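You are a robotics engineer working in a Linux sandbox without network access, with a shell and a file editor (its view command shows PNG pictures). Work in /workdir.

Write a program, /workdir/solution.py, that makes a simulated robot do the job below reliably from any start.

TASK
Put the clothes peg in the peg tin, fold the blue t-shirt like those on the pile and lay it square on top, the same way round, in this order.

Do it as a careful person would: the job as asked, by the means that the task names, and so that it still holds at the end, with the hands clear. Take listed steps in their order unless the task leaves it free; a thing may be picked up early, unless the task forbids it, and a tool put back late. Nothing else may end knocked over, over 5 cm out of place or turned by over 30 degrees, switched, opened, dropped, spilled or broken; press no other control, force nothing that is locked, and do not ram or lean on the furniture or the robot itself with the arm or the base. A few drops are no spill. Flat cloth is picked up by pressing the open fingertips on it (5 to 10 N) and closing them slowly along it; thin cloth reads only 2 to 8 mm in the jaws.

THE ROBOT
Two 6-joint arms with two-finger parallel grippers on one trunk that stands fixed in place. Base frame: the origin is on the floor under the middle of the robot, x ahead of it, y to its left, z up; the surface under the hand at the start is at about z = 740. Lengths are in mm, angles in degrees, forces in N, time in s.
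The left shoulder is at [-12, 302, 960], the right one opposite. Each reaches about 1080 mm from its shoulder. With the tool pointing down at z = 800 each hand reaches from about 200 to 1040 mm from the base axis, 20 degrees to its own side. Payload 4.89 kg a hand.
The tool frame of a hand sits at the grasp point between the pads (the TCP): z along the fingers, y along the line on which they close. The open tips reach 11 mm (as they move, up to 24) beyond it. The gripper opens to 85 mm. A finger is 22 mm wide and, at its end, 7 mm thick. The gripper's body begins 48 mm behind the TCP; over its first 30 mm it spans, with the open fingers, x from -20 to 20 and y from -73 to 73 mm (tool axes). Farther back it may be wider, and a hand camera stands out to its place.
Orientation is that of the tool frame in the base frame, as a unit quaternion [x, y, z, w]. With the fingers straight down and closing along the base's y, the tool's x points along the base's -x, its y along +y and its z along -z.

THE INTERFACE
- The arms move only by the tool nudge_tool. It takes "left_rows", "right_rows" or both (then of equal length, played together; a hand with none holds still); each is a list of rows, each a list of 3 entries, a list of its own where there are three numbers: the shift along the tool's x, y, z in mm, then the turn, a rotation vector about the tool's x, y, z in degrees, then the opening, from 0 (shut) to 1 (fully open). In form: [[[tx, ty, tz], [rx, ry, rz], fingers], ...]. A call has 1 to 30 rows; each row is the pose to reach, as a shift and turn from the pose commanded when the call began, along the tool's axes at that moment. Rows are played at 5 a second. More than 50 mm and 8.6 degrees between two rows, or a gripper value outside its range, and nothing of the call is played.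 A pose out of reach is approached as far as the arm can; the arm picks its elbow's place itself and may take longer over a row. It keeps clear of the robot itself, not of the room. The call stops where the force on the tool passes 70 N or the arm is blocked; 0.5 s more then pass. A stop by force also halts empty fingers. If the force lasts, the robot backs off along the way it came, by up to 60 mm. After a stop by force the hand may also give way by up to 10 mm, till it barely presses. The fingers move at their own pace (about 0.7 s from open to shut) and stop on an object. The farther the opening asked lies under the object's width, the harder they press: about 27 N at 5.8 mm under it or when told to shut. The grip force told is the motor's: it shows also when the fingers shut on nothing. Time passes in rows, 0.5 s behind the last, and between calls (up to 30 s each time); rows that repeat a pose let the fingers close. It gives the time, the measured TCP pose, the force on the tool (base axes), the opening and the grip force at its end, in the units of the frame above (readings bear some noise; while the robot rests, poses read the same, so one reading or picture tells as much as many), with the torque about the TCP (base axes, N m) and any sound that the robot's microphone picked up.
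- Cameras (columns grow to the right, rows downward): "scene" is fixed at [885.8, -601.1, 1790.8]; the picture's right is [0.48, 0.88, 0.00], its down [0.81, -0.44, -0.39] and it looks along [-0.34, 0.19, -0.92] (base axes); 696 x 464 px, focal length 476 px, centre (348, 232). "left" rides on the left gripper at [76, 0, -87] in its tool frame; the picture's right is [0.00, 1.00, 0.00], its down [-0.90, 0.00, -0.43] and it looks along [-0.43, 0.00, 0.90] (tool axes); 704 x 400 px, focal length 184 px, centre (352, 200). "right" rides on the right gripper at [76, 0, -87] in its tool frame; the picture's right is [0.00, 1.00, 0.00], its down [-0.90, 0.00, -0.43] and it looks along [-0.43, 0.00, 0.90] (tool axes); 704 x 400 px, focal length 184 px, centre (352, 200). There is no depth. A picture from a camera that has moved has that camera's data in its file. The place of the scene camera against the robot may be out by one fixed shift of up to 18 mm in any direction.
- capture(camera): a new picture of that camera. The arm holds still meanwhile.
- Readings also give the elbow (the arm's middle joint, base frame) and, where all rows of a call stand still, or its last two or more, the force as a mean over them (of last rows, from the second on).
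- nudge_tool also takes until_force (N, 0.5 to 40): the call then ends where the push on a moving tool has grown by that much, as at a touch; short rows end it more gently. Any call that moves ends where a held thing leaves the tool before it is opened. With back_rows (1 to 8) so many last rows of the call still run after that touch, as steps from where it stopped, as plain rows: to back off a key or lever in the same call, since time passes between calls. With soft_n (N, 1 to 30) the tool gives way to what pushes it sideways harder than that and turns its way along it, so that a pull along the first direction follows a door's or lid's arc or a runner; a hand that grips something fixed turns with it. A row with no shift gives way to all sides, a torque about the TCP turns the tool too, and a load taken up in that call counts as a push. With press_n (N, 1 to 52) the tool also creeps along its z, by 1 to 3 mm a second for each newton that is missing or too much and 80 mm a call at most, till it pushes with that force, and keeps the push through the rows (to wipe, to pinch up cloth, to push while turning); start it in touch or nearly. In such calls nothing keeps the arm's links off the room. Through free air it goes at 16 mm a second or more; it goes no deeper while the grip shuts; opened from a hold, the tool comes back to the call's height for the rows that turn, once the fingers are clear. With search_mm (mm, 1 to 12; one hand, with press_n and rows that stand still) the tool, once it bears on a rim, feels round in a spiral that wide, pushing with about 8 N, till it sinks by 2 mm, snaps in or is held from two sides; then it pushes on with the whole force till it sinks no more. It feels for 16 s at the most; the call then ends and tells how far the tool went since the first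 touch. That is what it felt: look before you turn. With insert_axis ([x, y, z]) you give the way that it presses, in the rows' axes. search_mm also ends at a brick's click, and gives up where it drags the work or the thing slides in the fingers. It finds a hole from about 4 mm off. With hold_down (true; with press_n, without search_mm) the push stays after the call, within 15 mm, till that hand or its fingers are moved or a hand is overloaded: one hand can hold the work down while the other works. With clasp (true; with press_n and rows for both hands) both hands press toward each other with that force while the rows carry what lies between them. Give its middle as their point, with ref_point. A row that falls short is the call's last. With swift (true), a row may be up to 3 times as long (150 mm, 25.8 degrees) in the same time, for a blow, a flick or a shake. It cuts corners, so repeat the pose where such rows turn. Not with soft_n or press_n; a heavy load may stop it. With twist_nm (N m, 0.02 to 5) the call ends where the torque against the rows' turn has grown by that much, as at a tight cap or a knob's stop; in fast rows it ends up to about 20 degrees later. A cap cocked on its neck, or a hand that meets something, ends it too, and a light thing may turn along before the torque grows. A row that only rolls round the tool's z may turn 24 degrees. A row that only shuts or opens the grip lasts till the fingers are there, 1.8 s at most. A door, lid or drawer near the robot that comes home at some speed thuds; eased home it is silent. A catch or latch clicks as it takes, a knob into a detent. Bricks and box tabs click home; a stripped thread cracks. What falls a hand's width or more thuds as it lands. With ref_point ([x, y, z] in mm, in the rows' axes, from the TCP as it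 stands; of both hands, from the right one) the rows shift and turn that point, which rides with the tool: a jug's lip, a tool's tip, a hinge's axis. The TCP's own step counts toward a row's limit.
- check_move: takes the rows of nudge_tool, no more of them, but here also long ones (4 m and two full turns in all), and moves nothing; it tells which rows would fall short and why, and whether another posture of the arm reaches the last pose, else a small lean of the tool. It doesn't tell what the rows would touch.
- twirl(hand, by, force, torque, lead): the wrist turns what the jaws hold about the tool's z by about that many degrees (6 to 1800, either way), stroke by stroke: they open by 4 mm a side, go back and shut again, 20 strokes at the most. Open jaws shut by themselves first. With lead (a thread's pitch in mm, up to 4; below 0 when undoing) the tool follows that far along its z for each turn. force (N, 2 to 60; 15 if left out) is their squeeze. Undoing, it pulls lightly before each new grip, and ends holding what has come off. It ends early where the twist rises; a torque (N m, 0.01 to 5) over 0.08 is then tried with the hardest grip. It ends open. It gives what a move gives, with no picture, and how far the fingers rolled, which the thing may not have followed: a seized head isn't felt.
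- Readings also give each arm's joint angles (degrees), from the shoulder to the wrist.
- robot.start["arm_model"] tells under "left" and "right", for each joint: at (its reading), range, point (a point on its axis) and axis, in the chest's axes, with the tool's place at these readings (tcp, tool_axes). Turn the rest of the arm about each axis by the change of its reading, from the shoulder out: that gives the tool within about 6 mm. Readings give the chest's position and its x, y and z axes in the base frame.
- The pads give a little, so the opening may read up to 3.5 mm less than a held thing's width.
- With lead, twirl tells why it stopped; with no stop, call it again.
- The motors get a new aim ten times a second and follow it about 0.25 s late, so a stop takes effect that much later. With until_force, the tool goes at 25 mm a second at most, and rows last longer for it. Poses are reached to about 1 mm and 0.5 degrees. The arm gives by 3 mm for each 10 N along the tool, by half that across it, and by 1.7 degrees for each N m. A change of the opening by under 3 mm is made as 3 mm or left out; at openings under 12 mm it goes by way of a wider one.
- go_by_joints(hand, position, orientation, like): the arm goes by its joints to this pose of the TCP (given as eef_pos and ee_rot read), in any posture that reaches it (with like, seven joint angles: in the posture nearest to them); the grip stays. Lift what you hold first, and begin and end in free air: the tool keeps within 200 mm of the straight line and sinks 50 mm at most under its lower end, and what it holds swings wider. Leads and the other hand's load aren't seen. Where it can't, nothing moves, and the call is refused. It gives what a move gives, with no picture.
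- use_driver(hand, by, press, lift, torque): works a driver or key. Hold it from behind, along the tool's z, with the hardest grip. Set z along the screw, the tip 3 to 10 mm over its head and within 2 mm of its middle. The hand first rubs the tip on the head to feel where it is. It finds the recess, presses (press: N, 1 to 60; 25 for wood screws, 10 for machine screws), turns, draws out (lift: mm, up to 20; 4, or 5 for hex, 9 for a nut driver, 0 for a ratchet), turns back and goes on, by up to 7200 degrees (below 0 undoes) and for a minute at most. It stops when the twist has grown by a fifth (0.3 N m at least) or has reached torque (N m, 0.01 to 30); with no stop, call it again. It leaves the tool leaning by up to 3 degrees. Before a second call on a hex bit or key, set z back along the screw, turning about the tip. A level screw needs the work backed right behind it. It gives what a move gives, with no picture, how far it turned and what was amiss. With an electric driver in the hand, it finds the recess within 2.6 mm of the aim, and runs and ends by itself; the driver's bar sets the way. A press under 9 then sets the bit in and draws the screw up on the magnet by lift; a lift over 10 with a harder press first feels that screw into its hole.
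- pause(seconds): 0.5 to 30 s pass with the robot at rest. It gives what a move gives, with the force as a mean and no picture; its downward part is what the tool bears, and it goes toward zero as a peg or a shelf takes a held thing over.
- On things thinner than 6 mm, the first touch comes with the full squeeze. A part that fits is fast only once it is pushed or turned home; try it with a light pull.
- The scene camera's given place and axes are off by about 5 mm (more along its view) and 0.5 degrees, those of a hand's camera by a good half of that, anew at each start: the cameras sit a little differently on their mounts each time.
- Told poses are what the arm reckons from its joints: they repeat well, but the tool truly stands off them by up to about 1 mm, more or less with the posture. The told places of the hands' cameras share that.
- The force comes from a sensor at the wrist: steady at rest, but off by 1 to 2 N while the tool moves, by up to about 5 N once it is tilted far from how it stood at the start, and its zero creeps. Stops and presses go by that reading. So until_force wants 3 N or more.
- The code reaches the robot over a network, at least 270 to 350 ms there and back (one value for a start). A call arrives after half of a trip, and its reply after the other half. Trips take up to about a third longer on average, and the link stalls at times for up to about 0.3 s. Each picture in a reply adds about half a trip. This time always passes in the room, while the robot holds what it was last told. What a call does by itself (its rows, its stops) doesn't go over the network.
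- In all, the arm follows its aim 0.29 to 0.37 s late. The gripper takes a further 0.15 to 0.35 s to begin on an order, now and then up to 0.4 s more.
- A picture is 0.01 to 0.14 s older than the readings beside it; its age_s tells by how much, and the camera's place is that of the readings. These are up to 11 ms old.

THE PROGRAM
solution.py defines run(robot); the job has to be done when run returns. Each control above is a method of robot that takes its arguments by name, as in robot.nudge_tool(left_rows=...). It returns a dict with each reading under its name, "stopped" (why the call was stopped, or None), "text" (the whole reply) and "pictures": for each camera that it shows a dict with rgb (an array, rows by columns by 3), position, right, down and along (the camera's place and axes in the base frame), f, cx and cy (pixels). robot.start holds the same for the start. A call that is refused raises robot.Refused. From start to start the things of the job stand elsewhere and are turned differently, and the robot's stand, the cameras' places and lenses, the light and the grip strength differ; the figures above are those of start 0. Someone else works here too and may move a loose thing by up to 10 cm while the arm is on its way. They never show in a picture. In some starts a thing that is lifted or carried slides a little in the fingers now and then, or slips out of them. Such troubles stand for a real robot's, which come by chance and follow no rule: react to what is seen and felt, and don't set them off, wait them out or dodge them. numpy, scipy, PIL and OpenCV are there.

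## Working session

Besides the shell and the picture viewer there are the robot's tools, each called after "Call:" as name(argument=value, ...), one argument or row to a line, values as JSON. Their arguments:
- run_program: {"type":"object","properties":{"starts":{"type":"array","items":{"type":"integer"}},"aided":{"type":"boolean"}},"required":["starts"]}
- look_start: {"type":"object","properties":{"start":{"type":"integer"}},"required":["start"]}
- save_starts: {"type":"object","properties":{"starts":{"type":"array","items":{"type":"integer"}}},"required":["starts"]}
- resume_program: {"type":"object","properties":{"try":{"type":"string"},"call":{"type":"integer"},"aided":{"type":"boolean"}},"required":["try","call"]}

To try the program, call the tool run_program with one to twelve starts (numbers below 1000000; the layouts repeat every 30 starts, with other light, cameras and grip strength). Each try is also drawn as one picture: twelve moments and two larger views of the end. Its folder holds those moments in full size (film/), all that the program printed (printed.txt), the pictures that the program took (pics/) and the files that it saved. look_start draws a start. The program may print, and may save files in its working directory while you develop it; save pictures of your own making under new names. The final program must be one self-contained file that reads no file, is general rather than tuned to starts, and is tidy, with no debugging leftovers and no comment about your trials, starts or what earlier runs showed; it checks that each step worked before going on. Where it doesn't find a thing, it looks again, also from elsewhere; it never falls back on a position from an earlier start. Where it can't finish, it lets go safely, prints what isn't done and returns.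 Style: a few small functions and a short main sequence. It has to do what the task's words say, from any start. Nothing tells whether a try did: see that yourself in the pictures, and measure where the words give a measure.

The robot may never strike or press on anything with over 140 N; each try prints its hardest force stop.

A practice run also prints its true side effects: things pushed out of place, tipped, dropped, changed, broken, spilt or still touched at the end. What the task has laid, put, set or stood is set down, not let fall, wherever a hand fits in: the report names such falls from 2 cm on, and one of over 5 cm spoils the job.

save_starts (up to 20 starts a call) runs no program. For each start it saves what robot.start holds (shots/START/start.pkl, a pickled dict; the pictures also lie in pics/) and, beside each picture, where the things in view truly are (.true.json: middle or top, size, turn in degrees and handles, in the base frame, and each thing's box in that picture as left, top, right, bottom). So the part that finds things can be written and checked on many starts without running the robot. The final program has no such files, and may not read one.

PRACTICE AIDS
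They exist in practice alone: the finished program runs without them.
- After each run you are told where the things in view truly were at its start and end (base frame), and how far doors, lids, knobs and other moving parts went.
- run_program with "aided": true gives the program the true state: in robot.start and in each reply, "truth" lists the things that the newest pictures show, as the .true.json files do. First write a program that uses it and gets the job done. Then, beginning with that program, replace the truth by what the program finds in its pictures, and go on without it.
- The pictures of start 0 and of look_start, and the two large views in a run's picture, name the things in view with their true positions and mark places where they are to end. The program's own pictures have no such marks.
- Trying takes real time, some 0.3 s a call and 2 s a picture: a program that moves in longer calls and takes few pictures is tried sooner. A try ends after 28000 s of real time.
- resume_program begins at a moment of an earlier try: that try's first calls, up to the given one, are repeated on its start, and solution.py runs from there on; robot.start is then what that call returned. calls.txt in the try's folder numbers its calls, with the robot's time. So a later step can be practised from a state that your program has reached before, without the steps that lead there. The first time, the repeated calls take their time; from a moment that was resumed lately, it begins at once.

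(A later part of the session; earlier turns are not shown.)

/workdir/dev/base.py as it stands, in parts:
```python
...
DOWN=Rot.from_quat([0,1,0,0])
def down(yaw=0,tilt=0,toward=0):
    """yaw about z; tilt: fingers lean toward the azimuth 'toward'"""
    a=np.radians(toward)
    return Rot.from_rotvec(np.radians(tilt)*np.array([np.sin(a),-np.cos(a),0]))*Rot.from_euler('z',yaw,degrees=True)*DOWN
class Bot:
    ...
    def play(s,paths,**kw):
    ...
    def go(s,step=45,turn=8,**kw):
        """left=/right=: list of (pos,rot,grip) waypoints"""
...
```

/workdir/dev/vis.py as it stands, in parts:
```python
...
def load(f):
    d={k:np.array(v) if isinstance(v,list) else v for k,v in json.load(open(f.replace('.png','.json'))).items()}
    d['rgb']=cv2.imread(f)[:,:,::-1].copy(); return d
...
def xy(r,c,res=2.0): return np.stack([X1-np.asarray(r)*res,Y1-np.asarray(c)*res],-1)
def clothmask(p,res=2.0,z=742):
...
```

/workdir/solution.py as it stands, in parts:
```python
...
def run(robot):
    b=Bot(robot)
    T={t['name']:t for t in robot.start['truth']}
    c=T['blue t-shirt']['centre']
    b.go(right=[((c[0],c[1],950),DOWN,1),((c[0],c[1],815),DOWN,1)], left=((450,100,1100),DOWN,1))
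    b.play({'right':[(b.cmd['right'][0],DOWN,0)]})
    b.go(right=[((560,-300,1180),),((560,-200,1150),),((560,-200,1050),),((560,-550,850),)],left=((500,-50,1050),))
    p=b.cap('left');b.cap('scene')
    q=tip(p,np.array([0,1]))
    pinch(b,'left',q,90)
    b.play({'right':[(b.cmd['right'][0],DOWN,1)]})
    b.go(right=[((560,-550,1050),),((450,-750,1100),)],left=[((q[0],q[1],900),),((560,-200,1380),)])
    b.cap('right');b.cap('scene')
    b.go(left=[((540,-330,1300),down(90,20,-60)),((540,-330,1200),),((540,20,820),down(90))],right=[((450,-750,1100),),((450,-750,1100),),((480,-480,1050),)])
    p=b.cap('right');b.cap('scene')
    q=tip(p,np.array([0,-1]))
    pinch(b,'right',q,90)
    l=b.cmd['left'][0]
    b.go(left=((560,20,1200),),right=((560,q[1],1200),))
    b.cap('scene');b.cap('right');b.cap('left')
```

View /workdir/dev/m1.png

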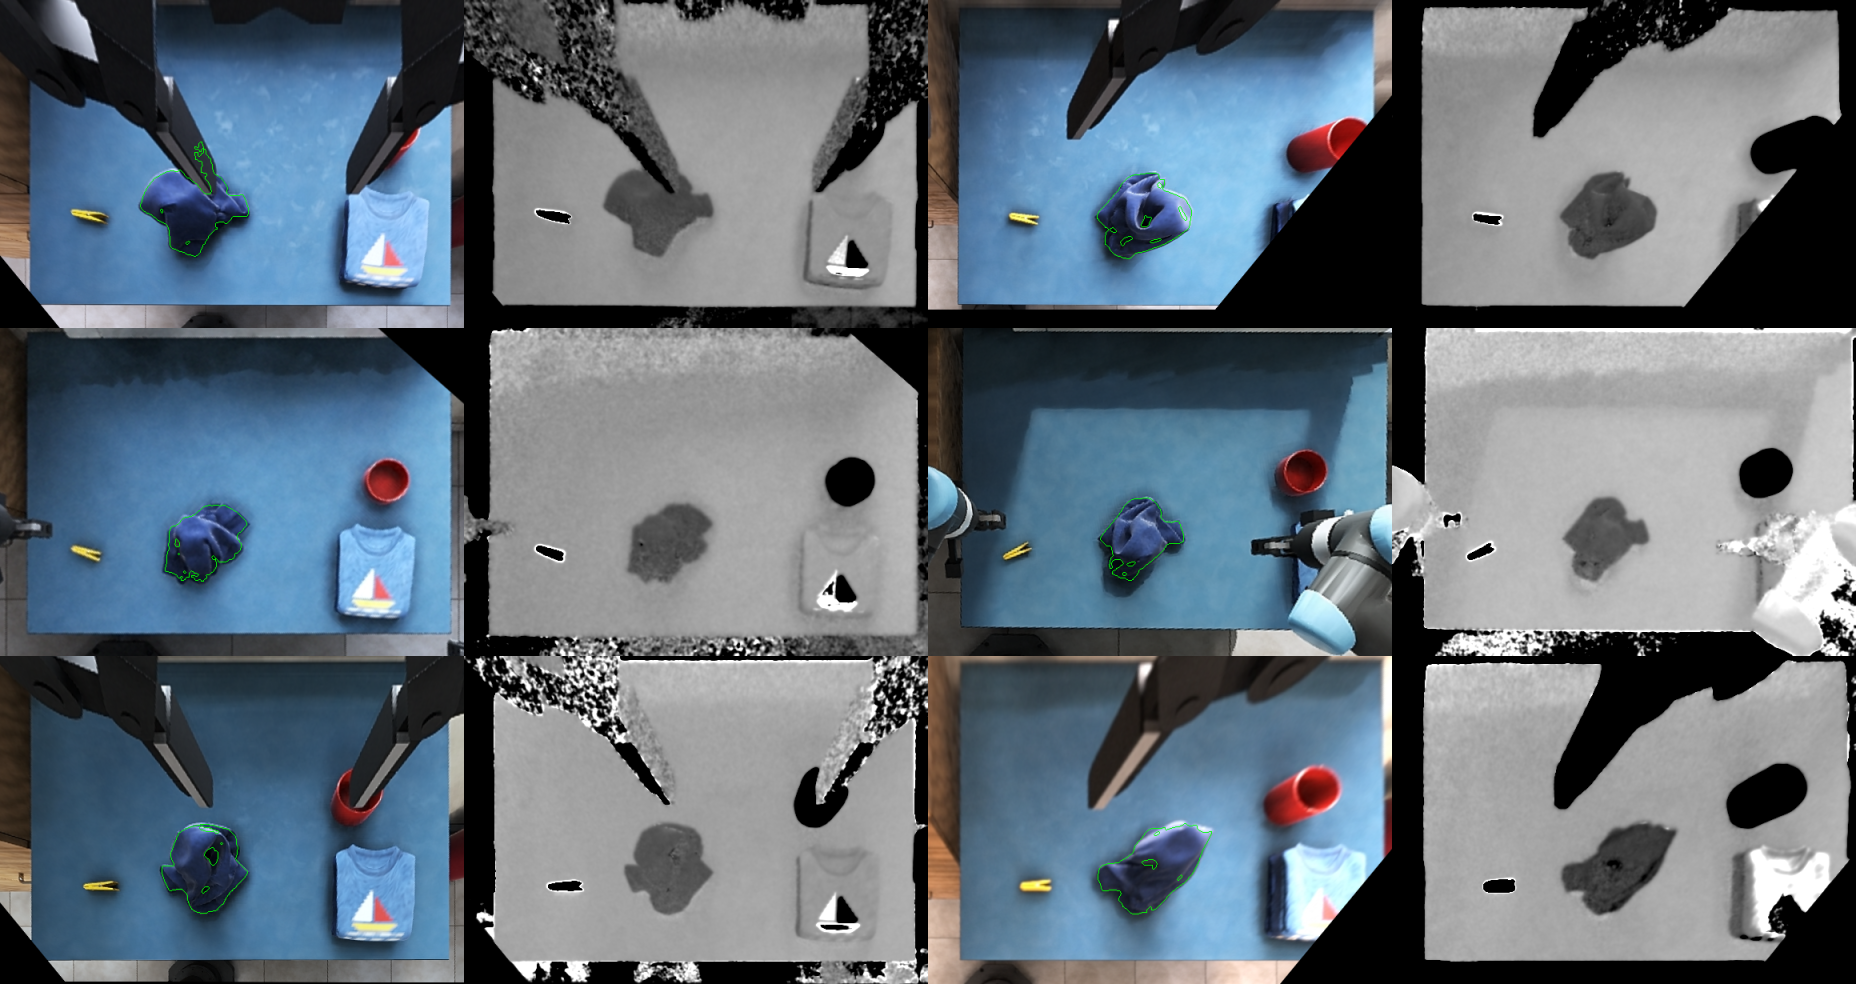

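```bash
cd /workdir; python3 - <<'E'
s=open('solution.py').read()
s=s.replace("""    c=T['blue t-shirt']['centre']
    b.go(right=[((c[0],c[1],950),DOWN,1),((c[0],c[1],815),DOWN,1)], left=((450,100,1100),DOWN,1))
""","""    c=T['blue t-shirt']['centre']
    pg=T['clothes peg'];tn=T['peg tin']['centre'];R=down(pg['yaw']%180);x,y,_=pg['centre']
    b.go(left=((450,200,1150),DOWN,1))
    b.go(right=[((x,y,1000),R,0.6),((x,y,767),R,0.6)])
    b.play({'right':[(b.cmd['right'][0],R,0)]})
    b.go(right=[((x,y,950),),((tn[0],tn[1],950),),((tn[0],tn[1],780),)])
    b.go(right=((tn[0],tn[1],760),),step=3,until_force=4)
    b.play({'right':[(b.cmd['right'][0],R,0.4)]})
    b.go(right=[((tn[0],tn[1],950),),((c[0],c[1],950),DOWN,1),((c[0],c[1],815),DOWN,1)])
""")
open('solution.py','w').write(s)
E
```

```text
(no output)
```

Call:
run_program(
  starts=[0,1,2,4],
  aided=true,
)

```text
start 0: the program ran to its end; ended at 90 s after 26 calls; force stops 1, the hardest at 80 N; side effects: none; picture: runs/005_start0/film.png
truly, at the start (base frame, mm): clothes peg middle [554.0, -98.0, 748.0], turned -100.0 degrees; peg tin middle [722.0, -810.0, 765.0], turned -93.0 degrees; blue t-shirt middle [557.0, -367.0, 774.0], its own corners (two of the hem, then the upper outer ends) [[565.0, -323.0, 741.0], [585.0, -374.0, 742.0], [568.0, -483.0, 741.0], [500.0, -327.0, 741.0]], the middle of its top edge [557.0, -396.0, 796.0], 18% lying open; folded t-shirt middle [496.0, -799.0, 771.0], turned -95.0 degrees; folded t-shirt middle [498.0, -803.0, 750.0], turned -96.0 degrees; coffee jug middle [827.0, 200.0, 975.0], turned 0.0 degrees
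truly, at the end (base frame, mm): clothes peg middle [586.0, -151.0, 748.0], turned -60.0 degrees; peg tin middle [722.0, -810.0, 765.0], turned -93.0 degrees; blue t-shirt middle [574.0, -584.0, 755.0], its own corners (two of the hem, then the upper outer ends) [[547.0, -404.0, 751.0], [571.0, -446.0, 742.0], [571.0, -561.0, 741.0], [432.0, -578.0, 741.0]], the middle of its top edge [632.0, -689.0, 743.0], 36% lying open; folded t-shirt middle [496.0, -799.0, 771.0], turned -95.0 degrees; folded t-shirt middle [498.0, -803.0, 750.0], turned -96.0 degrees
] g84.8/0.1  []
cap right 2.1s [{'name': 'blue t-shirt', 'centre': [555.0, -500.0, 762.0], 'corners': [[599.0, -624.0, 742.0], [685.0, -402.0, 742.0], [564.0, -348.0, 745.0], [455.0, -545.0, 756.0]], 'top_z': 838.0, 'own_corners': [[574.0, -348.0, 749.0], [591.0, -384.0, 742.0], [559.0, -485.0, 741.0], [461.0, -429.0, 741.0]], 'lies_open': 0.32, 'neck': [560.0, -608.0, 748.0]}]
cap scene 2.8s [{'name': 'blue t-shirt', 'centre': [555.0, -500.0, 762.0], 'corners': [[599.0, -624.0, 742.0], [685.0, -402.0, 742.0], [564.0, -348.0, 745.0], [455.0, -545.0, 756.0]], 'top_z': 838.0, 'own_corners': [[574.0, -348.0, 749.0], [591.0, -384.0, 742.0], [559.0, -485.0, 741.0], [461.0, -429.0, 741.0]], 'lies_open': 0.32, 'neck': [560.0, -608.0, 748.0]}]
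[ 139.6 t=55.2]  l [573.0, -405.6, 794.0] F[-0.2, -0.2, -0.2] g0.0/19.2 r [646.9, -654.4, 731.7] F[-0.9, 1.3, 5.3] g87.5/1.4 stopped in row 12 (right hand): the force on the tool passed its limit at 80 N (the readings are from after the stop); the commanded pose is now the measured one []
[ 264.3 t=86.5] {'press_n': 7} l [573.0, -405.6, 794.0] F[-0.2, 0.3, -0.5] g0.0/20.1 r [646.4, -654.3, 736.9] F[-0.8, 1.3, 7.4] g84.5/1.7  []
[ 271.3 t=88.4]  l [567.3, -382.2, 923.3] F[0.3, 0.3, 0.1] g0.0/19.5 r [616.8, -633.8, 893.6] F[0.2, 0.3, 0.4] g0.0/22.0 stopped in row 4 (right hand): the held thing left the tool; the commanded pose is now the measured one []
cap scene 1.6s [{'name': 'blue t-shirt', 'centre': [574.0, -584.0, 755.0], 'corners': [[614.0, -705.0, 757.0], [692.0, -485.0, 742.0], [537.0, -402.0, 748.0], [406.0, -589.0, 746.0]], 'top_z': 801.0, 'own_corners': [[547.0, -404.0, 751.0], [571.0, -446.0, 742.0], [571.0, -561.0, 741.0], [432.0, -578.0, 741.0]], 'lies_open': 0.36, 'neck': [632.0, -689.0, 743.0]}]
cap right 1.0s [{'name': 'blue t-shirt', 'centre': [574.0, -584.0, 755.0], 'corners': [[614.0, -705.0, 757.0], [692.0, -485.0, 742.0], [537.0, -402.0, 748.0], [406.0, -589.0, 746.0]], 'top_z': 801.0, 'own_corners': [[547.0, -404.0, 751.0], [571.0, -446.0, 742.0], [571.0, -561.0, 741.0], [432.0, -578.0, 741.0]], 'lies_open': 0.36, 'neck': [632.0, -689.0, 743.0]}]
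cap left 0.7s [{'name': 'blue t-shirt', 'centre': [574.0, -584.0, 755.0], 'corners': [[614.0, -705.0, 757.0], [692.0, -485.0, 742.0], [537.0, -402.0, 748.0], [406.0, -589.0, 746.0]], 'top_z': 801.0, 'own_corners': [[547.0, -404.0, 751.0], [571.0, -446.0, 742.0], [571.0, -561.0, 741.0], [432.0, -578.0, 741.0]], 'lies_open': 0.36, 'neck': [632.0, -689.0, 743.0]}]

start 1: the program ran to its end; ended at 74 s after 26 calls; force stops 1, the hardest at 85 N; side effects: boat tee is still touched; picture: runs/005_start1/film.png
truly, at the start (base frame, mm): clothes peg middle [564.0, -149.0, 748.0], turned -67.0 degrees; peg tin middle [724.0, -800.0, 765.0], turned -90.0 degrees; blue t-shirt middle [561.0, -371.0, 772.0], its own corners (two of the hem, then the upper outer ends) [[482.0, -375.0, 741.0], [554.0, -367.0, 741.0], [610.0, -469.0, 741.0], [506.0, -294.0, 741.0]], the middle of its top edge [645.0, -394.0, 745.0], 20% lying open; folded t-shirt middle [484.0, -789.0, 771.0], turned -89.0 degrees; folded t-shirt middle [487.0, -787.0, 750.0], turned -90.0 degrees; coffee jug middle [827.0, 200.0, 975.0], turned 0.0 degrees
truly, at the end (base frame, mm): clothes peg middle [724.0, -802.0, 752.0], turned -67.0 degrees; peg tin middle [724.0, -800.0, 765.0], turned -90.0 degrees; blue t-shirt middle [602.0, -581.0, 794.0], its own corners (two of the hem, then the upper outer ends) [[541.0, -647.0, 745.0], [596.0, -599.0, 745.0], [612.0, -490.0, 741.0], [469.0, -598.0, 741.0]], the middle of its top edge [640.0, -456.0, 749.0], 26% lying open; folded t-shirt middle [484.0, -789.0, 771.0], turned -89.0 degrees; folded t-shirt middle [487.0, -787.0, 750.0], turned -90.0 degrees
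=47.5]  l [510.5, -423.8, 812.4] F[0.0, 0.0, 0.0] g0.0/27.4 r [559.8, -550.5, 930.4] F[0.6, 0.4, -0.4] g84.8/0.0  []
cap right 0.8s [{'name': 'blue t-shirt', 'centre': [555.0, -508.0, 768.0], 'corners': [[511.0, -578.0, 781.0], [652.0, -540.0, 742.0], [635.0, -399.0, 742.0], [432.0, -415.0, 747.0]], 'top_z': 841.0, 'own_corners': [[468.0, -520.0, 742.0], [533.0, -522.0, 742.0], [614.0, -461.0, 741.0], [457.0, -416.0, 741.0]], 'lies_open': 0.27, 'neck': [653.0, -451.0, 750.0]}]
cap scene 0.8s [{'name': 'blue t-shirt', 'centre': [555.0, -508.0, 768.0], 'corners': [[511.0, -578.0, 781.0], [652.0, -540.0, 742.0], [635.0, -399.0, 742.0], [432.0, -415.0, 747.0]], 'top_z': 841.0, 'own_corners': [[468.0, -520.0, 742.0], [533.0, -522.0, 742.0], [614.0, -461.0, 741.0], [457.0, -416.0, 741.0]], 'lies_open': 0.27, 'neck': [653.0, -451.0, 750.0]}]
[ 135.1 t=53.1]  l [510.7, -423.8, 812.8] F[-0.2, -0.4, 0.2] g0.0/27.1 r [675.0, -652.2, 737.2] F[2.3, 1.4, 9.3] g80.0/4.9 stopped in row 14 (right hand): the force on the tool passed its limit at 85 N (the readings are from after the stop); the commanded pose is now the measured one []
[ 229.0 t=70.8] {'press_n': 7} l [510.6, -423.8, 812.8] F[0.0, -0.3, 0.0] g0.0/26.4 r [676.3, -652.3, 769.9] F[3.3, -0.1, 13.8] g3.6/12.0  []
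[ 237.1 t=72.6]  l [508.0, -409.3, 915.3] F[-0.1, -0.4, -0.1] g0.0/26.5 r [632.6, -626.3, 920.0] F[0.2, 0.3, -0.3] g3.6/11.1  []
cap scene 1.8s [{'name': 'blue t-shirt', 'centre': [602.0, -581.0, 794.0], 'corners': [[586.0, -673.0, 782.0], [689.0, -521.0, 782.0], [588.0, -437.0, 742.0], [448.0, -611.0, 747.0]], 'top_z': 926.0, 'own_corners': [[541.0, -647.0, 745.0], [596.0, -599.0, 745.0], [612.0, -490.0, 741.0], [469.0, -598.0, 741.0]], 'lies_open': 0.26, 'neck': [640.0, -456.0, 749.0]}]
cap right 2.3s [{'name': 'blue t-shirt', 'centre': [602.0, -581.0, 794.0], 'corners': [[586.0, -673.0, 782.0], [689.0, -522.0, 782.0], [588.0, -437.0, 742.0], [448.0, -611.0, 747.0]], 'top_z': 926.0, 'own_corners': [[541.0, -647.0, 745.0], [596.0, -599.0, 745.0], [612.0, -490.0, 741.0], [469.0, -598.0, 741.0]], 'lies_open': 0.26, 'neck': [640.0, -456.0, 749.0]}]
cap left 2.3s [{'name': 'blue t-shirt', 'centre': [602.0, -581.0, 794.0], 'corners': [[586.0, -673.0, 782.0], [689.0, -522.0, 782.0], [588.0, -437.0, 742.0], [448.0, -611.0, 747.0]], 'top_z': 926.0, 'own_corners': [[541.0, -647.0, 745.0], [596.0, -599.0, 745.0], [612.0, -490.0, 741.0], [469.0, -598.0, 741.0]], 'lies_open': 0.26, 'neck': [640.0, -456.0, 749.0]}]

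start 2: the program ran to its end; ended at 59 s after 26 calls; force stops 1, the hardest at 72 N; side effects: none; picture: runs/005_start2/film.png
truly, at the start (base frame, mm): clothes peg middle [525.0, -93.0, 748.0], turned -115.0 degrees; peg tin middle [723.0, -745.0, 765.0], turned -80.0 degrees; blue t-shirt middle [555.0, -389.0, 772.0], its own corners (two of the hem, then the upper outer ends) [[634.0, -385.0, 741.0], [562.0, -393.0, 741.0], [506.0, -291.0, 741.0], [610.0, -466.0, 741.0]], the middle of its top edge [471.0, -366.0, 745.0], 21% lying open; folded t-shirt middle [502.0, -779.0, 771.0], turned -86.0 degrees; folded t-shirt middle [507.0, -776.0, 750.0], turned -87.0 degrees
truly, at the end (base frame, mm): clothes peg middle [723.0, -745.0, 752.0], turned -117.0 degrees; peg tin middle [723.0, -745.0, 765.0], turned -80.0 degrees; blue t-shirt middle [568.0, -501.0, 756.0], its own corners (two of the hem, then the upper outer ends) [[641.0, -462.0, 756.0], [600.0, -503.0, 760.0], [443.0, -371.0, 743.0], [659.0, -387.0, 742.0]], the middle of its top edge [581.0, -374.0, 774.0], 36% lying open; folded t-shirt middle [502.0, -779.0, 771.0], turned -86.0 degrees
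g85.1/0.0  []
cap right 0.7s [{'name': 'blue t-shirt', 'centre': [568.0, -500.0, 756.0], 'corners': [[508.0, -612.0, 749.0], [685.0, -548.0, 747.0], [670.0, -386.0, 742.0], [433.0, -373.0, 742.0]], 'top_z': 789.0, 'own_corners': [[641.0, -462.0, 756.0], [600.0, -502.0, 759.0], [443.0, -371.0, 743.0], [659.0, -387.0, 742.0]], 'lies_open': 0.35, 'neck': [579.0, -374.0, 775.0]}]
cap scene 0.9s [{'name': 'blue t-shirt', 'centre': [568.0, -500.0, 756.0], 'corners': [[508.0, -612.0, 749.0], [685.0, -548.0, 747.0], [670.0, -386.0, 742.0], [433.0, -373.0, 742.0]], 'top_z': 789.0, 'own_corners': [[641.0, -462.0, 756.0], [600.0, -502.0, 759.0], [443.0, -371.0, 743.0], [659.0, -387.0, 742.0]], 'lies_open': 0.35, 'neck': [579.0, -374.0, 775.0]}]
[ 124.0 t=53.1]  l [506.7, -426.9, 809.3] F[-0.3, -0.4, -0.8] g0.0/19.1 r [637.5, -667.3, 758.7] F[-0.3, 0.6, 5.7] g60.8/2.3 stopped in row 13 (right hand): the force on the tool passed its limit at 72 N (the readings are from after the stop); the commanded pose is now the measured one []
[ 125.9 t=55.4] {'press_n': 7} l [506.7, -427.0, 809.4] F[-0.2, -0.2, -0.5] g0.0/18.5 r [636.9, -666.2, 764.1] F[0.2, 0.3, 0.7] g29.1/0.1 stopped in row 4 (right hand): the held thing left the tool; the commanded pose is now the measured one []
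[ 127.4 t=57.0]  l [504.0, -412.4, 912.4] F[0.0, 0.2, -0.6] g0.0/19.8 r [614.3, -653.5, 894.1] F[-0.3, 0.4, 0.0] g0.0/20.6  []
cap scene 0.8s [{'name': 'blue t-shirt', 'centre': [568.0, -501.0, 756.0], 'corners': [[508.0, -612.0, 748.0], [685.0, -548.0, 747.0], [670.0, -386.0, 742.0], [433.0, -373.0, 742.0]], 'top_z': 787.0, 'own_corners': [[641.0, -462.0, 756.0], [600.0, -503.0, 760.0], [443.0, -371.0, 743.0], [659.0, -387.0, 742.0]], 'lies_open': 0.36, 'neck': [581.0, -374.0, 774.0]}]
cap right 0.9s [{'name': 'blue t-shirt', 'centre': [568.0, -501.0, 756.0], 'corners': [[508.0, -612.0, 748.0], [685.0, -548.0, 747.0], [670.0, -386.0, 742.0], [433.0, -373.0, 742.0]], 'top_z': 787.0, 'own_corners': [[641.0, -462.0, 756.0], [600.0, -503.0, 760.0], [443.0, -371.0, 743.0], [659.0, -387.0, 742.0]], 'lies_open': 0.36, 'neck': [581.0, -374.0, 774.0]}]
cap left 0.7s [{'name': 'blue t-shirt', 'centre': [568.0, -501.0, 756.0], 'corners': [[508.0, -612.0, 748.0], [685.0, -548.0, 747.0], [670.0, -386.0, 742.0], [433.0, -373.0, 742.0]], 'top_z': 787.0, 'own_corners': [[641.0, -462.0, 756.0], [600.0, -503.0, 760.0], [443.0, -371.0, 743.0], [659.0, -387.0, 742.0]], 'lies_open': 0.36, 'neck': [581.0, -374.0, 774.0]}]

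start 4: the program crashed; ended at 52 s after 22 calls; force stops 1, the hardest at 70 N; side effects: boat tee is still touched; picture: runs/005_start4/film.png
truly, at the start (base frame, mm): clothes peg middle [518.0, -81.0, 748.0], turned -108.0 degrees; peg tin middle [722.0, -768.0, 765.0], turned -82.0 degrees; blue t-shirt middle [559.0, -393.0, 774.0], its own corners (two of the hem, then the upper outer ends) [[551.0, -437.0, 741.0], [531.0, -386.0, 742.0], [548.0, -277.0, 741.0], [616.0, -433.0, 741.0]], the middle of its top edge [559.0, -364.0, 796.0], 18% lying open; coffee jug middle [827.0, 200.0, 975.0], turned 0.0 degrees; radio tuning knob middle [949.0, 141.0, 956.0], turned to 0.0 degrees (shut 0.0, open 270.0); folded t-shirt middle [496.0, -786.0, 771.0], turned -92.0 degrees; folded t-shirt middle [498.0, -787.0, 750.0], turned -93.0 degrees; radio volume knob middle [949.0, 188.0, 956.0], turned to 0.0 degrees (shut 0.0, open 270.0); tablet dish middle [690.0, 395.0, 910.0], turned 180.0 degrees
truly, at the end (base frame, mm): clothes peg middle [722.0, -767.0, 752.0], turned -108.0 degrees; peg tin middle [722.0, -768.0, 765.0], turned -82.0 degrees; blue t-shirt middle [575.0, -561.0, 758.0], its own corners (two of the hem, then the upper outer ends) [[503.0, -497.0, 741.0], [519.0, -432.0, 744.0], [566.0, -490.0, 771.0], [660.0, -498.0, 743.0]], the middle of its top edge [579.0, -613.0, 777.0], 29% lying open; folded t-shirt middle [498.0, -787.0, 750.0], turned -93.0 degrees; folded t-shirt middle [496.0, -786.0, 771.0], turned -92.0 degrees
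truly, parts that move: radio tuning knob turns from 0 (shut) to 270 (open) degrees: 0 at the start, 0 to 0 on the way, 0 at the end; radio volume knob turns from 0 (shut) to 270 (open) degrees: 0 at the start, 0 to 0 on the way, 0 at the end
0], [528.0, -397.0, 752.0], [561.0, -434.0, 776.0], [650.0, -474.0, 742.0]], 'lies_open': 0.27, 'neck': [551.0, -549.0, 783.0]}]
cap scene 0.7s [{'name': 'blue t-shirt', 'centre': [562.0, -515.0, 761.0], 'corners': [[591.0, -643.0, 763.0], [680.0, -492.0, 761.0], [503.0, -390.0, 756.0], [441.0, -458.0, 750.0]], 'top_z': 797.0, 'own_corners': [[504.0, -445.0, 741.0], [528.0, -397.0, 752.0], [561.0, -434.0, 776.0], [650.0, -474.0, 742.0]], 'lies_open': 0.27, 'neck': [551.0, -549.0, 783.0]}]
[ 113.5 t=47.7]  l [497.8, -430.7, 812.3] F[-0.2, 0.9, 0.5] g0.0/27.4 r [559.5, -551.0, 889.8] F[0.6, 1.0, 1.2] g85.1/0.1  []
cap right 0.6s [{'name': 'blue t-shirt', 'centre': [562.0, -515.0, 761.0], 'corners': [[591.0, -643.0, 763.0], [680.0, -492.0, 761.0], [503.0, -390.0, 756.0], [441.0, -458.0, 750.0]], 'top_z': 797.0, 'own_corners': [[504.0, -445.0, 741.0], [528.0, -397.0, 752.0], [561.0, -434.0, 776.0], [650.0, -474.0, 742.0]], 'lies_open': 0.27, 'neck': [551.0, -549.0, 783.0]}]
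cap scene 0.7s [{'name': 'blue t-shirt', 'centre': [562.0, -515.0, 761.0], 'corners': [[591.0, -643.0, 763.0], [680.0, -492.0, 761.0], [503.0, -390.0, 756.0], [441.0, -458.0, 750.0]], 'top_z': 797.0, 'own_corners': [[504.0, -445.0, 741.0], [528.0, -397.0, 752.0], [561.0, -434.0, 776.0], [650.0, -474.0, 742.0]], 'lies_open': 0.27, 'neck': [551.0, -549.0, 783.0]}]
[ 121.4 t=51.6]  l [497.5, -430.5, 811.8] F[-0.7, 0.4, 0.5] g0.0/27.5 r [632.3, -653.1, 758.2] F[0.9, 1.3, 3.4] g72.4/0.1 stopped in row 10 (right hand): the force on the tool passed its limit at 70 N (the readings are from after the stop); the commanded pose is now the measured one []
Traceback (most recent call last):
  File "solution.py", line 36, in run
    pinch(b,'right',q,90)
    ~~~~~^^^^^^^^^^^^^^^^
  File "solution.py", line 12, in pinch
    b.play({h:[(P,R,g) for g in list(np.linspace(op,0,7))+[0]]},press_n=7)
    ~~~~~~^^^^^^^^^^^^^^^^^^^^^^^^^^^^^^^^^^^^^^^^^^^^^^^^^^^^^^^^^^^^^^^^
  File "/workdir/dev/base.py", line 28, in play
    r=s.r.nudge_tool(**a,**kw)
Refused: row 1 steps farther than a row can; nothing moved
```

```bash
cd /workdir; grep -v '^cap' runs/005_start1/printed.txt | cut -c1-330; echo;  grep -v '^cap' runs/005_start0/printed.txt | head -8| cut -c1-330
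```

```text
[   1.1 t=2.2]  l [449.7, 199.9, 1149.7] F[-0.1, -0.4, -0.4] g85.2/0.0 r [350.5, -893.4, 1029.0] F[0.6, -0.3, 0.3] g85.2/0.1  []
[   3.7 t=8.0]  l [450.0, 199.6, 1150.0] F[-0.1, 0.6, 0.0] g85.2/0.1 r [563.7, -148.5, 767.1] F[0.2, 0.0, 0.6] g50.9/0.0  []
[   4.8 t=9.7]  l [450.1, 199.6, 1149.9] F[-0.1, 0.8, -0.1] g85.2/0.1 r [563.7, -148.9, 767.0] F[-0.2, 0.2, 0.3] g17.2/33.0  []
[   8.7 t=15.5]  l [449.9, 200.0, 1150.0] F[-0.1, -0.1, -0.2] g85.2/0.1 r [724.0, -800.5, 780.6] F[0.5, 0.5, 0.0] g17.2/32.6  []
[  10.3 t=17.5] {'until_force': 4} l [450.0, 199.8, 1149.9] F[0.1, 0.1, -0.3] g85.2/0.1 r [723.5, -800.4, 771.1] F[0.2, 0.2, 1.9] g17.2/32.3 stopped in row 6 (right hand): the force on the tool changed by as much as was asked; the commanded pose now lies on the row's line, as far along as the tool got []
[  11.4 t=19.3]  l [450.0, 199.7, 1149.9] F[-0.1, 0.0, 0.1] g85.2/0.0 r [723.5, -800.4, 771.0] F[0.7, 0.3, 0.4] g33.6/0.0  []
[  15.6 t=24.6]  l [449.9, 199.8, 1150.0] F[0.4, 0.0, -0.4] g85.2/0.1 r [559.6, -370.7, 816.1] F[0.6, 0.1, 0.6] g85.2/0.1  []
[  33.0 t=28.6]  l [450.0, 199.7, 1149.9] F[0.2, -0.2, -0.2] g85.2/0.2 r [559.8, -371.0, 816.5] F[0.9, -0.3, 0.5] g7.2/24.0  []
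[  61.3 t=34.5]  l [499.1, -50.9, 1050.1] F[0.1, 0.2, -0.3] g85.2/0.0 r [559.0, -550.7, 850.5] F[0.8, 0.3, -0.3] g7.2/23.5  []
[  87.6 t=39.1]  l [518.9, -376.7, 836.8] F[0.5, 0.4, 0.0] g60.0/0.1 r [559.6, -550.2, 850.4] F[1.1, 0.5, -0.4] g7.2/23.4  []
[ 102.0 t=41.8] {'press_n': 7} l [519.4, -376.4, 829.7] F[0.1, 0.0, 0.5] g0.0/26.5 r [559.6, -550.1, 850.4] F[1.0, 0.3, -0.1] g7.2/24.1  []
[ 111.3 t=43.8]  l [519.4, -376.4, 829.6] F[0.4, 0.1, 0.3] g0.0/26.8 r [559.6, -550.1, 850.4] F[0.7, 0.4, 0.1] g84.8/0.0  []
[ 113.5 t=45.1]  l [519.7, -376.8, 842.3] F[0.5, -0.2, -0.3] g0.0/27.1 r [559.8, -550.5, 930.4] F[0.6, 0.1, -0.5] g84.8/0.2  []
[ 116.0 t=47.5]  l [510.5, -423.8, 812.4] F[0.0, 0.0, 0.0] g0.0/27.4 r [559.8, -550.5, 930.4] F[0.6, 0.4, -0.4] g84.8/0.0  []
[ 135.1 t=53.1]  l [510.7, -423.8, 812.8] F[-0.2, -0.4, 0.2] g0.0/27.1 r [675.0, -652.2, 737.2] F[2.3, 1.4, 9.3] g80.0/4.9 stopped in row 14 (right hand): the force on the tool passed its limit at 85 N (the readings are from after the stop); the commanded pose is now the measured one []
[ 229.0 t=70.8] {'press_n': 7} l [510.6, -423.8, 812.8] F[0.0, -0.3, 0.0] g0.0/26.4 r [676.3, -652.3, 769.9] F[3.3, -0.1, 13.8] g3.6/12.0  []
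[ 237.1 t=72.6]  l [508.0, -409.3, 915.3] F[-0.1, -0.4, -0.1] g0.0/26.5 r [632.6, -626.3, 920.0] F[0.2, 0.3, -0.3] g3.6/11.1  []

[   1.2 t=2.2]  l [450.1, 200.1, 1150.0] F[-0.2, -0.9, 0.0] g85.2/0.0 r [433.2, -566.3, 1012.2] F[-0.4, 0.4, -0.4] g85.2/0.1  []
[   3.8 t=6.5]  l [450.1, 199.8, 1150.3] F[-0.1, 0.2, 0.3] g85.2/0.0 r [553.5, -98.3, 766.5] F[-0.3, 0.4, 0.5] g50.8/0.2  []
[   5.1 t=8.5]  l [450.2, 199.8, 1150.2] F[0.1, -0.3, -0.2] g85.2/0.2 r [553.6, -98.1, 766.8] F[-0.6, 0.2, 0.1] g0.0/22.0  []
[   8.4 t=14.6]  l [450.0, 200.1, 1150.3] F[-0.1, 0.1, 0.1] g85.2/0.1 r [722.0, -809.7, 780.5] F[-0.1, 0.6, 0.9] g0.0/22.2  []
[  10.0 t=16.8] {'until_force': 4} l [450.2, 199.8, 1150.2] F[-0.2, -0.6, -0.2] g85.2/0.1 r [722.0, -809.9, 768.0] F[-0.1, 0.3, 1.2] g0.0/21.8 stopped in row 6 (right hand): the force on the tool changed by as much as was asked; the commanded pose now lies on the row's line, as far along as the tool got []
[  11.0 t=18.5]  l [450.2, 199.8, 1150.2] F[0.1, -0.2, 0.0] g85.2/0.1 r [722.0, -809.9, 768.4] F[0.0, 0.7, 0.9] g34.0/0.2  []
[  14.7 t=23.3]  l [450.1, 199.8, 1150.3] F[-0.3, -0.3, -0.2] g85.2/0.0 r [557.1, -366.3, 814.2] F[-0.3, 1.1, 0.9] g85.2/0.0  []
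[  39.5 t=29.2]  l [450.2, 199.8, 1150.2] F[-0.3, -0.4, -0.1] g85.2/0.1 r [557.2, -366.6, 813.3] F[-0.1, 0.5, 0.6] g6.5/14.0  []
```

View /workdir/runs/005_start1/film.png

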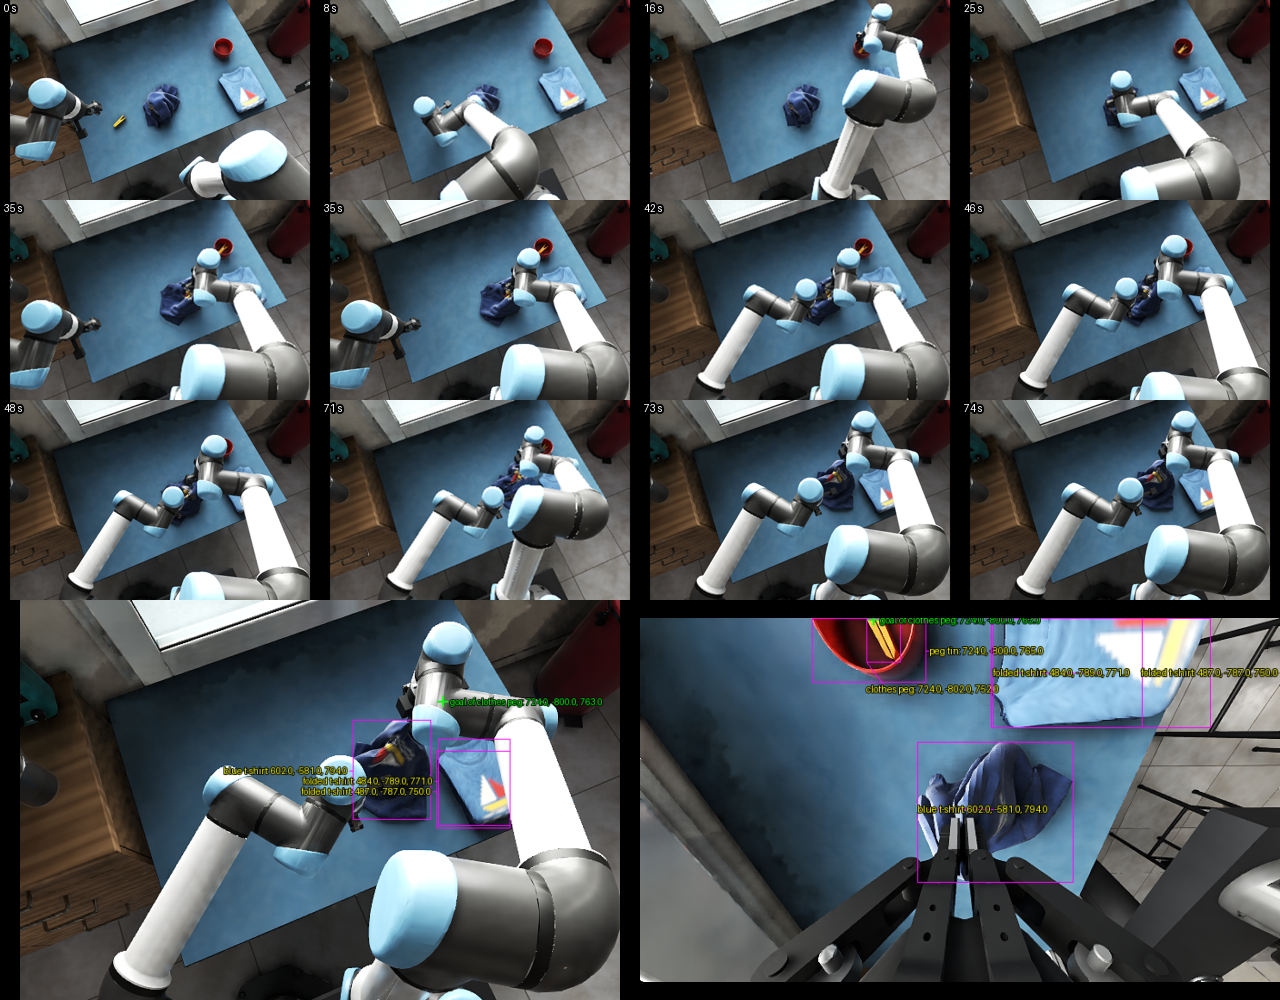

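```bash
cd /workdir; cat > dev/base.py <<'E'
import numpy as np, cv2, time, pickle, os, json
from scipy.spatial.transform import Rotation as Rot
TABLE=740.0
DOWN=Rot.from_quat([0,1,0,0])
BASE={'left':np.array([60,420,960.]),'right':np.array([60,-420,960.])}
_log=None
def log(*a):
    global _log
    if _log is None: _log=open('log.txt','a')
    print(*a,file=_log,flush=True)
def startno(): 
    import re
    return int(re.search(r'start(\d+)',os.getcwd()).group(1))
def down(yaw=0,tilt=0,toward=0):
    """yaw about z; tilt: fingers lean toward the azimuth 'toward'"""
    a=np.radians(toward)
    return Rot.from_rotvec(np.radians(tilt)*np.array([np.sin(a),-np.cos(a),0]))*Rot.from_euler('z',yaw,degrees=True)*DOWN
def stretch(h,P,R):
    """shoulder-wrist distance (max 817)"""
    z=R.apply([0,0,1]); w=np.asarray(P,float)-242*z-BASE[h]
    side=-1 if h=='left' else 1
    a=np.arctan2(w[1],w[0])-side*np.arcsin(127/np.hypot(w[0],w[1]))
    u=np.array([np.cos(a),np.sin(a),0]);n=np.array([-u[1],u[0],0])
    k=np.cross(z,n);k/=np.linalg.norm(k)
    w1=w-100*k
    return np.hypot(w1@u,w1[2])
class Short(Exception): pass
class Bot:
    def __init__(s,robot):
        s.r=robot; s.last=robot.start; s.t0=time.time()
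        s.grip={h:min(1,s.last[h+'_finger_gap']/85) if s.last[h+'_gripper_force']<5 else 0 for h in('left','right')}
        s.n=0; s.truth={t['name']:t for t in robot.start.get('truth',[])}
    def pose(s,h): return np.array(s.last[h+'_eef_pos'],float),Rot.from_quat(s.last[h+'_ee_rot'])
    def note(s,r,what=''):
        s.last=r;s.n+=1
        log(f"#{s.n} [{time.time()-s.t0:5.0f} t={r['t']:.1f}] {what}",*[f"{h[0]} {[round(x) for x in r[h+'_eef_pos']]} F{r[h+'_force']} g{r[h+'_finger_gap']}/{r[h+'_gripper_force']:.0f}" for h in('left','right')],(r['stopped'] or '')[:70])
    def play(s,paths,**kw):
        n=max(len(p) for p in paths.values())
        for i in range(0,n,30):
            a={}
            for h,p in paths.items():
                p=(p+[p[-1]]*(n-len(p)))[i:i+30]
                P,R=s.pose(h)
                a[h+'_rows']=[[R.inv().apply(q-P).tolist(),(R.inv()*r).as_rotvec(degrees=True).tolist(),float(g)] for q,r,g in p]
                s.grip[h]=p[-1][2]
            r=s.r.nudge_tool(**a,**kw)
            s.note(r,str(kw) if kw else '')
            if r['stopped']: break
            if 'press_n' not in kw:
                for h,p in paths.items():
                    q=p[min(i+29,len(p)-1)][0]
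                    if np.linalg.norm(s.pose(h)[0]-q)>12:
                        log(r['text']);raise Short(f'{h} {q}')
        return r
    def go(s,step=45,turn=8,**kw):
        """left=/right=: list of (pos,rot,grip) waypoints"""
        W={h:kw.pop(h) for h in('left','right') if h in kw}
        W={h:(w if isinstance(w,list) else [w]) for h,w in W.items()}
        cur={h:(*s.pose(h),s.grip[h]) for h in W}
        paths={h:[] for h in W}
        for k in range(max(len(w) for w in W.values())):
            nx={}
            for h,w in W.items():
                t=w[k] if k<len(w) else (None,None,None)
                t=tuple(t)+(None,)*(3-len(t))
                nx[h]=tuple(c if v is None else v for c,v in zip(cur[h],t))
                nx[h]=(np.array(nx[h][0],float),)+nx[h][1:]
            st=step[k] if isinstance(step,list) else step
            n=max(1,*[int(np.ceil(max(np.linalg.norm(nx[h][0]-cur[h][0])/st,np.degrees((cur[h][1].inv()*nx[h][1]).magnitude())/turn))) for h in W])
            for h in W:
                rv=(cur[h][1].inv()*nx[h][1]).as_rotvec()
                for i in range(1,n+1):
                    f=i/n
                    paths[h].append((cur[h][0]*(1-f)+nx[h][0]*f,cur[h][1]*Rot.from_rotvec(rv*f),cur[h][2]*(1-f)+nx[h][2]*f))
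            cur=nx
        return s.play(paths,**kw)
    def jaws(s,**g):
        return s.play({h:[(*s.pose(h),v)] for h,v in g.items()})
    def cap(s,c):
        r=s.r.capture(camera=c)
        s.last=r;s.n+=1
        s.truth.update({t['name']:t for t in r.get('truth',[])})
        t=s.truth.get('blue t-shirt')
        log(f'#{s.n} cap {c}',*(([[round(x) for x in c] for c in t['own_corners']],t['neck'],t['lies_open'],t['top_z']) if t else ()))
        return r['pictures'][c]
E
python3 - <<'E'
import sys;sys.path.insert(0,'/workdir/dev')
from base import *
import pickle
for s in [0,11]:
    d=pickle.load(open(f'/workdir/shots/{s}/start.pkl','rb'))
    for h in['left','right']:
        e=np.radians(d[h+'_joint angles'][3])
        print(stretch(h,d[h+'_eef_pos'],DOWN),np.sqrt(425**2+392**2+2*425*392*np.cos(e)))
print(stretch('left',(518.9, -376.7, 836.8),DOWN))
for z in [764,900,1100,1300]:
  for tilt in [0,20,40]:
    o=[]
    for x in [400,500,600,700,800,900]:
        y=100
        while y>-900 and stretch('left',(x,y,z),down(0,tilt,np.degrees(np.arctan2(y-420,x-60))))<805: y-=5
        o.append(y)
    print(z,tilt,o)
E
```

```text
651.5800807280555 650.640320691298
406.2883059224741 404.56929866850453
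667.3017919171078 666.2337177697448
542.3491445372874 540.8585458106156
819.2586150724068
764 0 [-430, -380, -320, -235, -115, 60]
764 20 [-515, -470, -415, -340, -240, -110]
764 40 [-570, -530, -475, -405, -320, -200]
900 0 [-410, -360, -295, -205, -85, 100]
900 20 [-500, -460, -400, -325, -225, -85]
900 40 [-570, -530, -475, -410, -320, -205]
1100 0 [-325, -275, -200, -95, 70, 100]
1100 20 [-435, -390, -325, -240, -130, 45]
1100 40 [-525, -485, -430, -355, -260, -130]
1300 0 [-160, -85, 25, 100, 100, 100]
1300 20 [-295, -240, -160, -45, 100, 100]
1300 40 [-420, -370, -305, -220, -100, 85]
```

```bash
cd /workdir; cat >> dev/base.py <<'E'
def lean(h,P,yaw=0,lim=790):
    a=np.degrees(np.arctan2(*(np.asarray(P,float)-BASE[h])[1::-1]))
    for t in range(0,61,2):
        R=down(yaw,t,a)
        if stretch(h,P,R)<lim: break
    return np.array(P,float),R
def peg_aided(b):
    b.go(left=((450,200,1150),DOWN,1),right=((480,-350,1050),DOWN,0.6))
    for i in range(3):
        pg=b.truth['clothes peg'];R=down(pg['yaw']%180);x,y,_=pg['centre']
        b.go(right=[((x,y,900),R,0.6)]);b.cap('right')
        if np.hypot(*(np.array(b.truth['clothes peg']['centre'][:2])-(x,y)))<3: break
    b.go(right=((x,y,767),));b.jaws(right=0)
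    tn=b.truth['peg tin']['centre']
    b.go(right=[((x,y,950),),((tn[0],tn[1],950),),((tn[0],tn[1],772),)])
    b.jaws(right=0.4)
    b.go(right=((tn[0],tn[1],950),))
E
cat > solution.py <<'E'
import sys; sys.path.insert(0,'/workdir/dev')
from base import *
from vis import *
def tip(p,d):
    m=clothmask(p)[0]; P=xy(*np.nonzero(m)); s=P@d
    k=(s>s.max()-28)&(s<s.max()-12)
    log('tip',P[k].mean(0))
    return P[k].mean(0)
def pinch(b,h,q,yaw,op=0.6):
    R=down(yaw)
    b.go(**{h:[((*q,830),R,op),((*q,766),R,op)]})
    P=b.pose(h)[0]
    b.play({h:[(P,R,g) for g in list(np.linspace(op,0,6))+[0]]},press_n=7)
def run(robot):
    b=Bot(robot)
    peg_aided(b)
    c=b.truth['blue t-shirt']['centre']
    b.go(right=[((c[0],c[1],950),DOWN,1),((c[0],c[1],815),DOWN,1)])
    b.jaws(right=0)
    b.go(right=[((600,-400,1180),),((600,-450,1150),),((600,-450,1050),),((600,-150,830),)])
    b.jaws(right=1)
    b.go(right=[((600,-150,950),),((600,-350,1150),down(0,20,0))])
    p=b.cap('right');b.cap('scene')
    q=tip(p,np.array([0,-1]))
    pinch(b,'right',q,90)
    b.go(right=[((q[0],q[1],900),),lean('right',(560,-150,1360),90)],left=[((450,200,1150),),((450,300,1100),down(0,50,-80))])
    b.cap('left');b.cap('scene')
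    b.go(right=[lean('right',(560,-30,1280),90),lean('right',(560,-30,1200),90),((560,-550,830),down(90))])
    b.go(left=((560,-50,1100),down(0,15,0)))
    p=b.cap('left');b.cap('scene')
    q=tip(p,np.array([0,1]))
    pinch(b,'left',q,90)
    b.go(left=[((q[0],q[1],830),),lean('left',(560,-20,1200),90)],right=[((560,-520,830),),((560,-500,1200),)])
    b.cap('scene');b.cap('right');b.cap('left')
    b.go(left=[lean('left',(780,-20,1100),90),lean('left',(780,-20,1000),90),((420,-20,790),down(90))],right=[((780,-500,1100),),((780,-500,1000),),((420,-500,790),)])
    b.jaws(left=1,right=1)
    b.go(left=[((420,-20,900),),((450,200,1150),DOWN)],right=[((420,-500,900),),((580,-280,1200),down(0,20,0))])
    b.cap('scene');b.cap('right')
E
```

```text
(no output)
```

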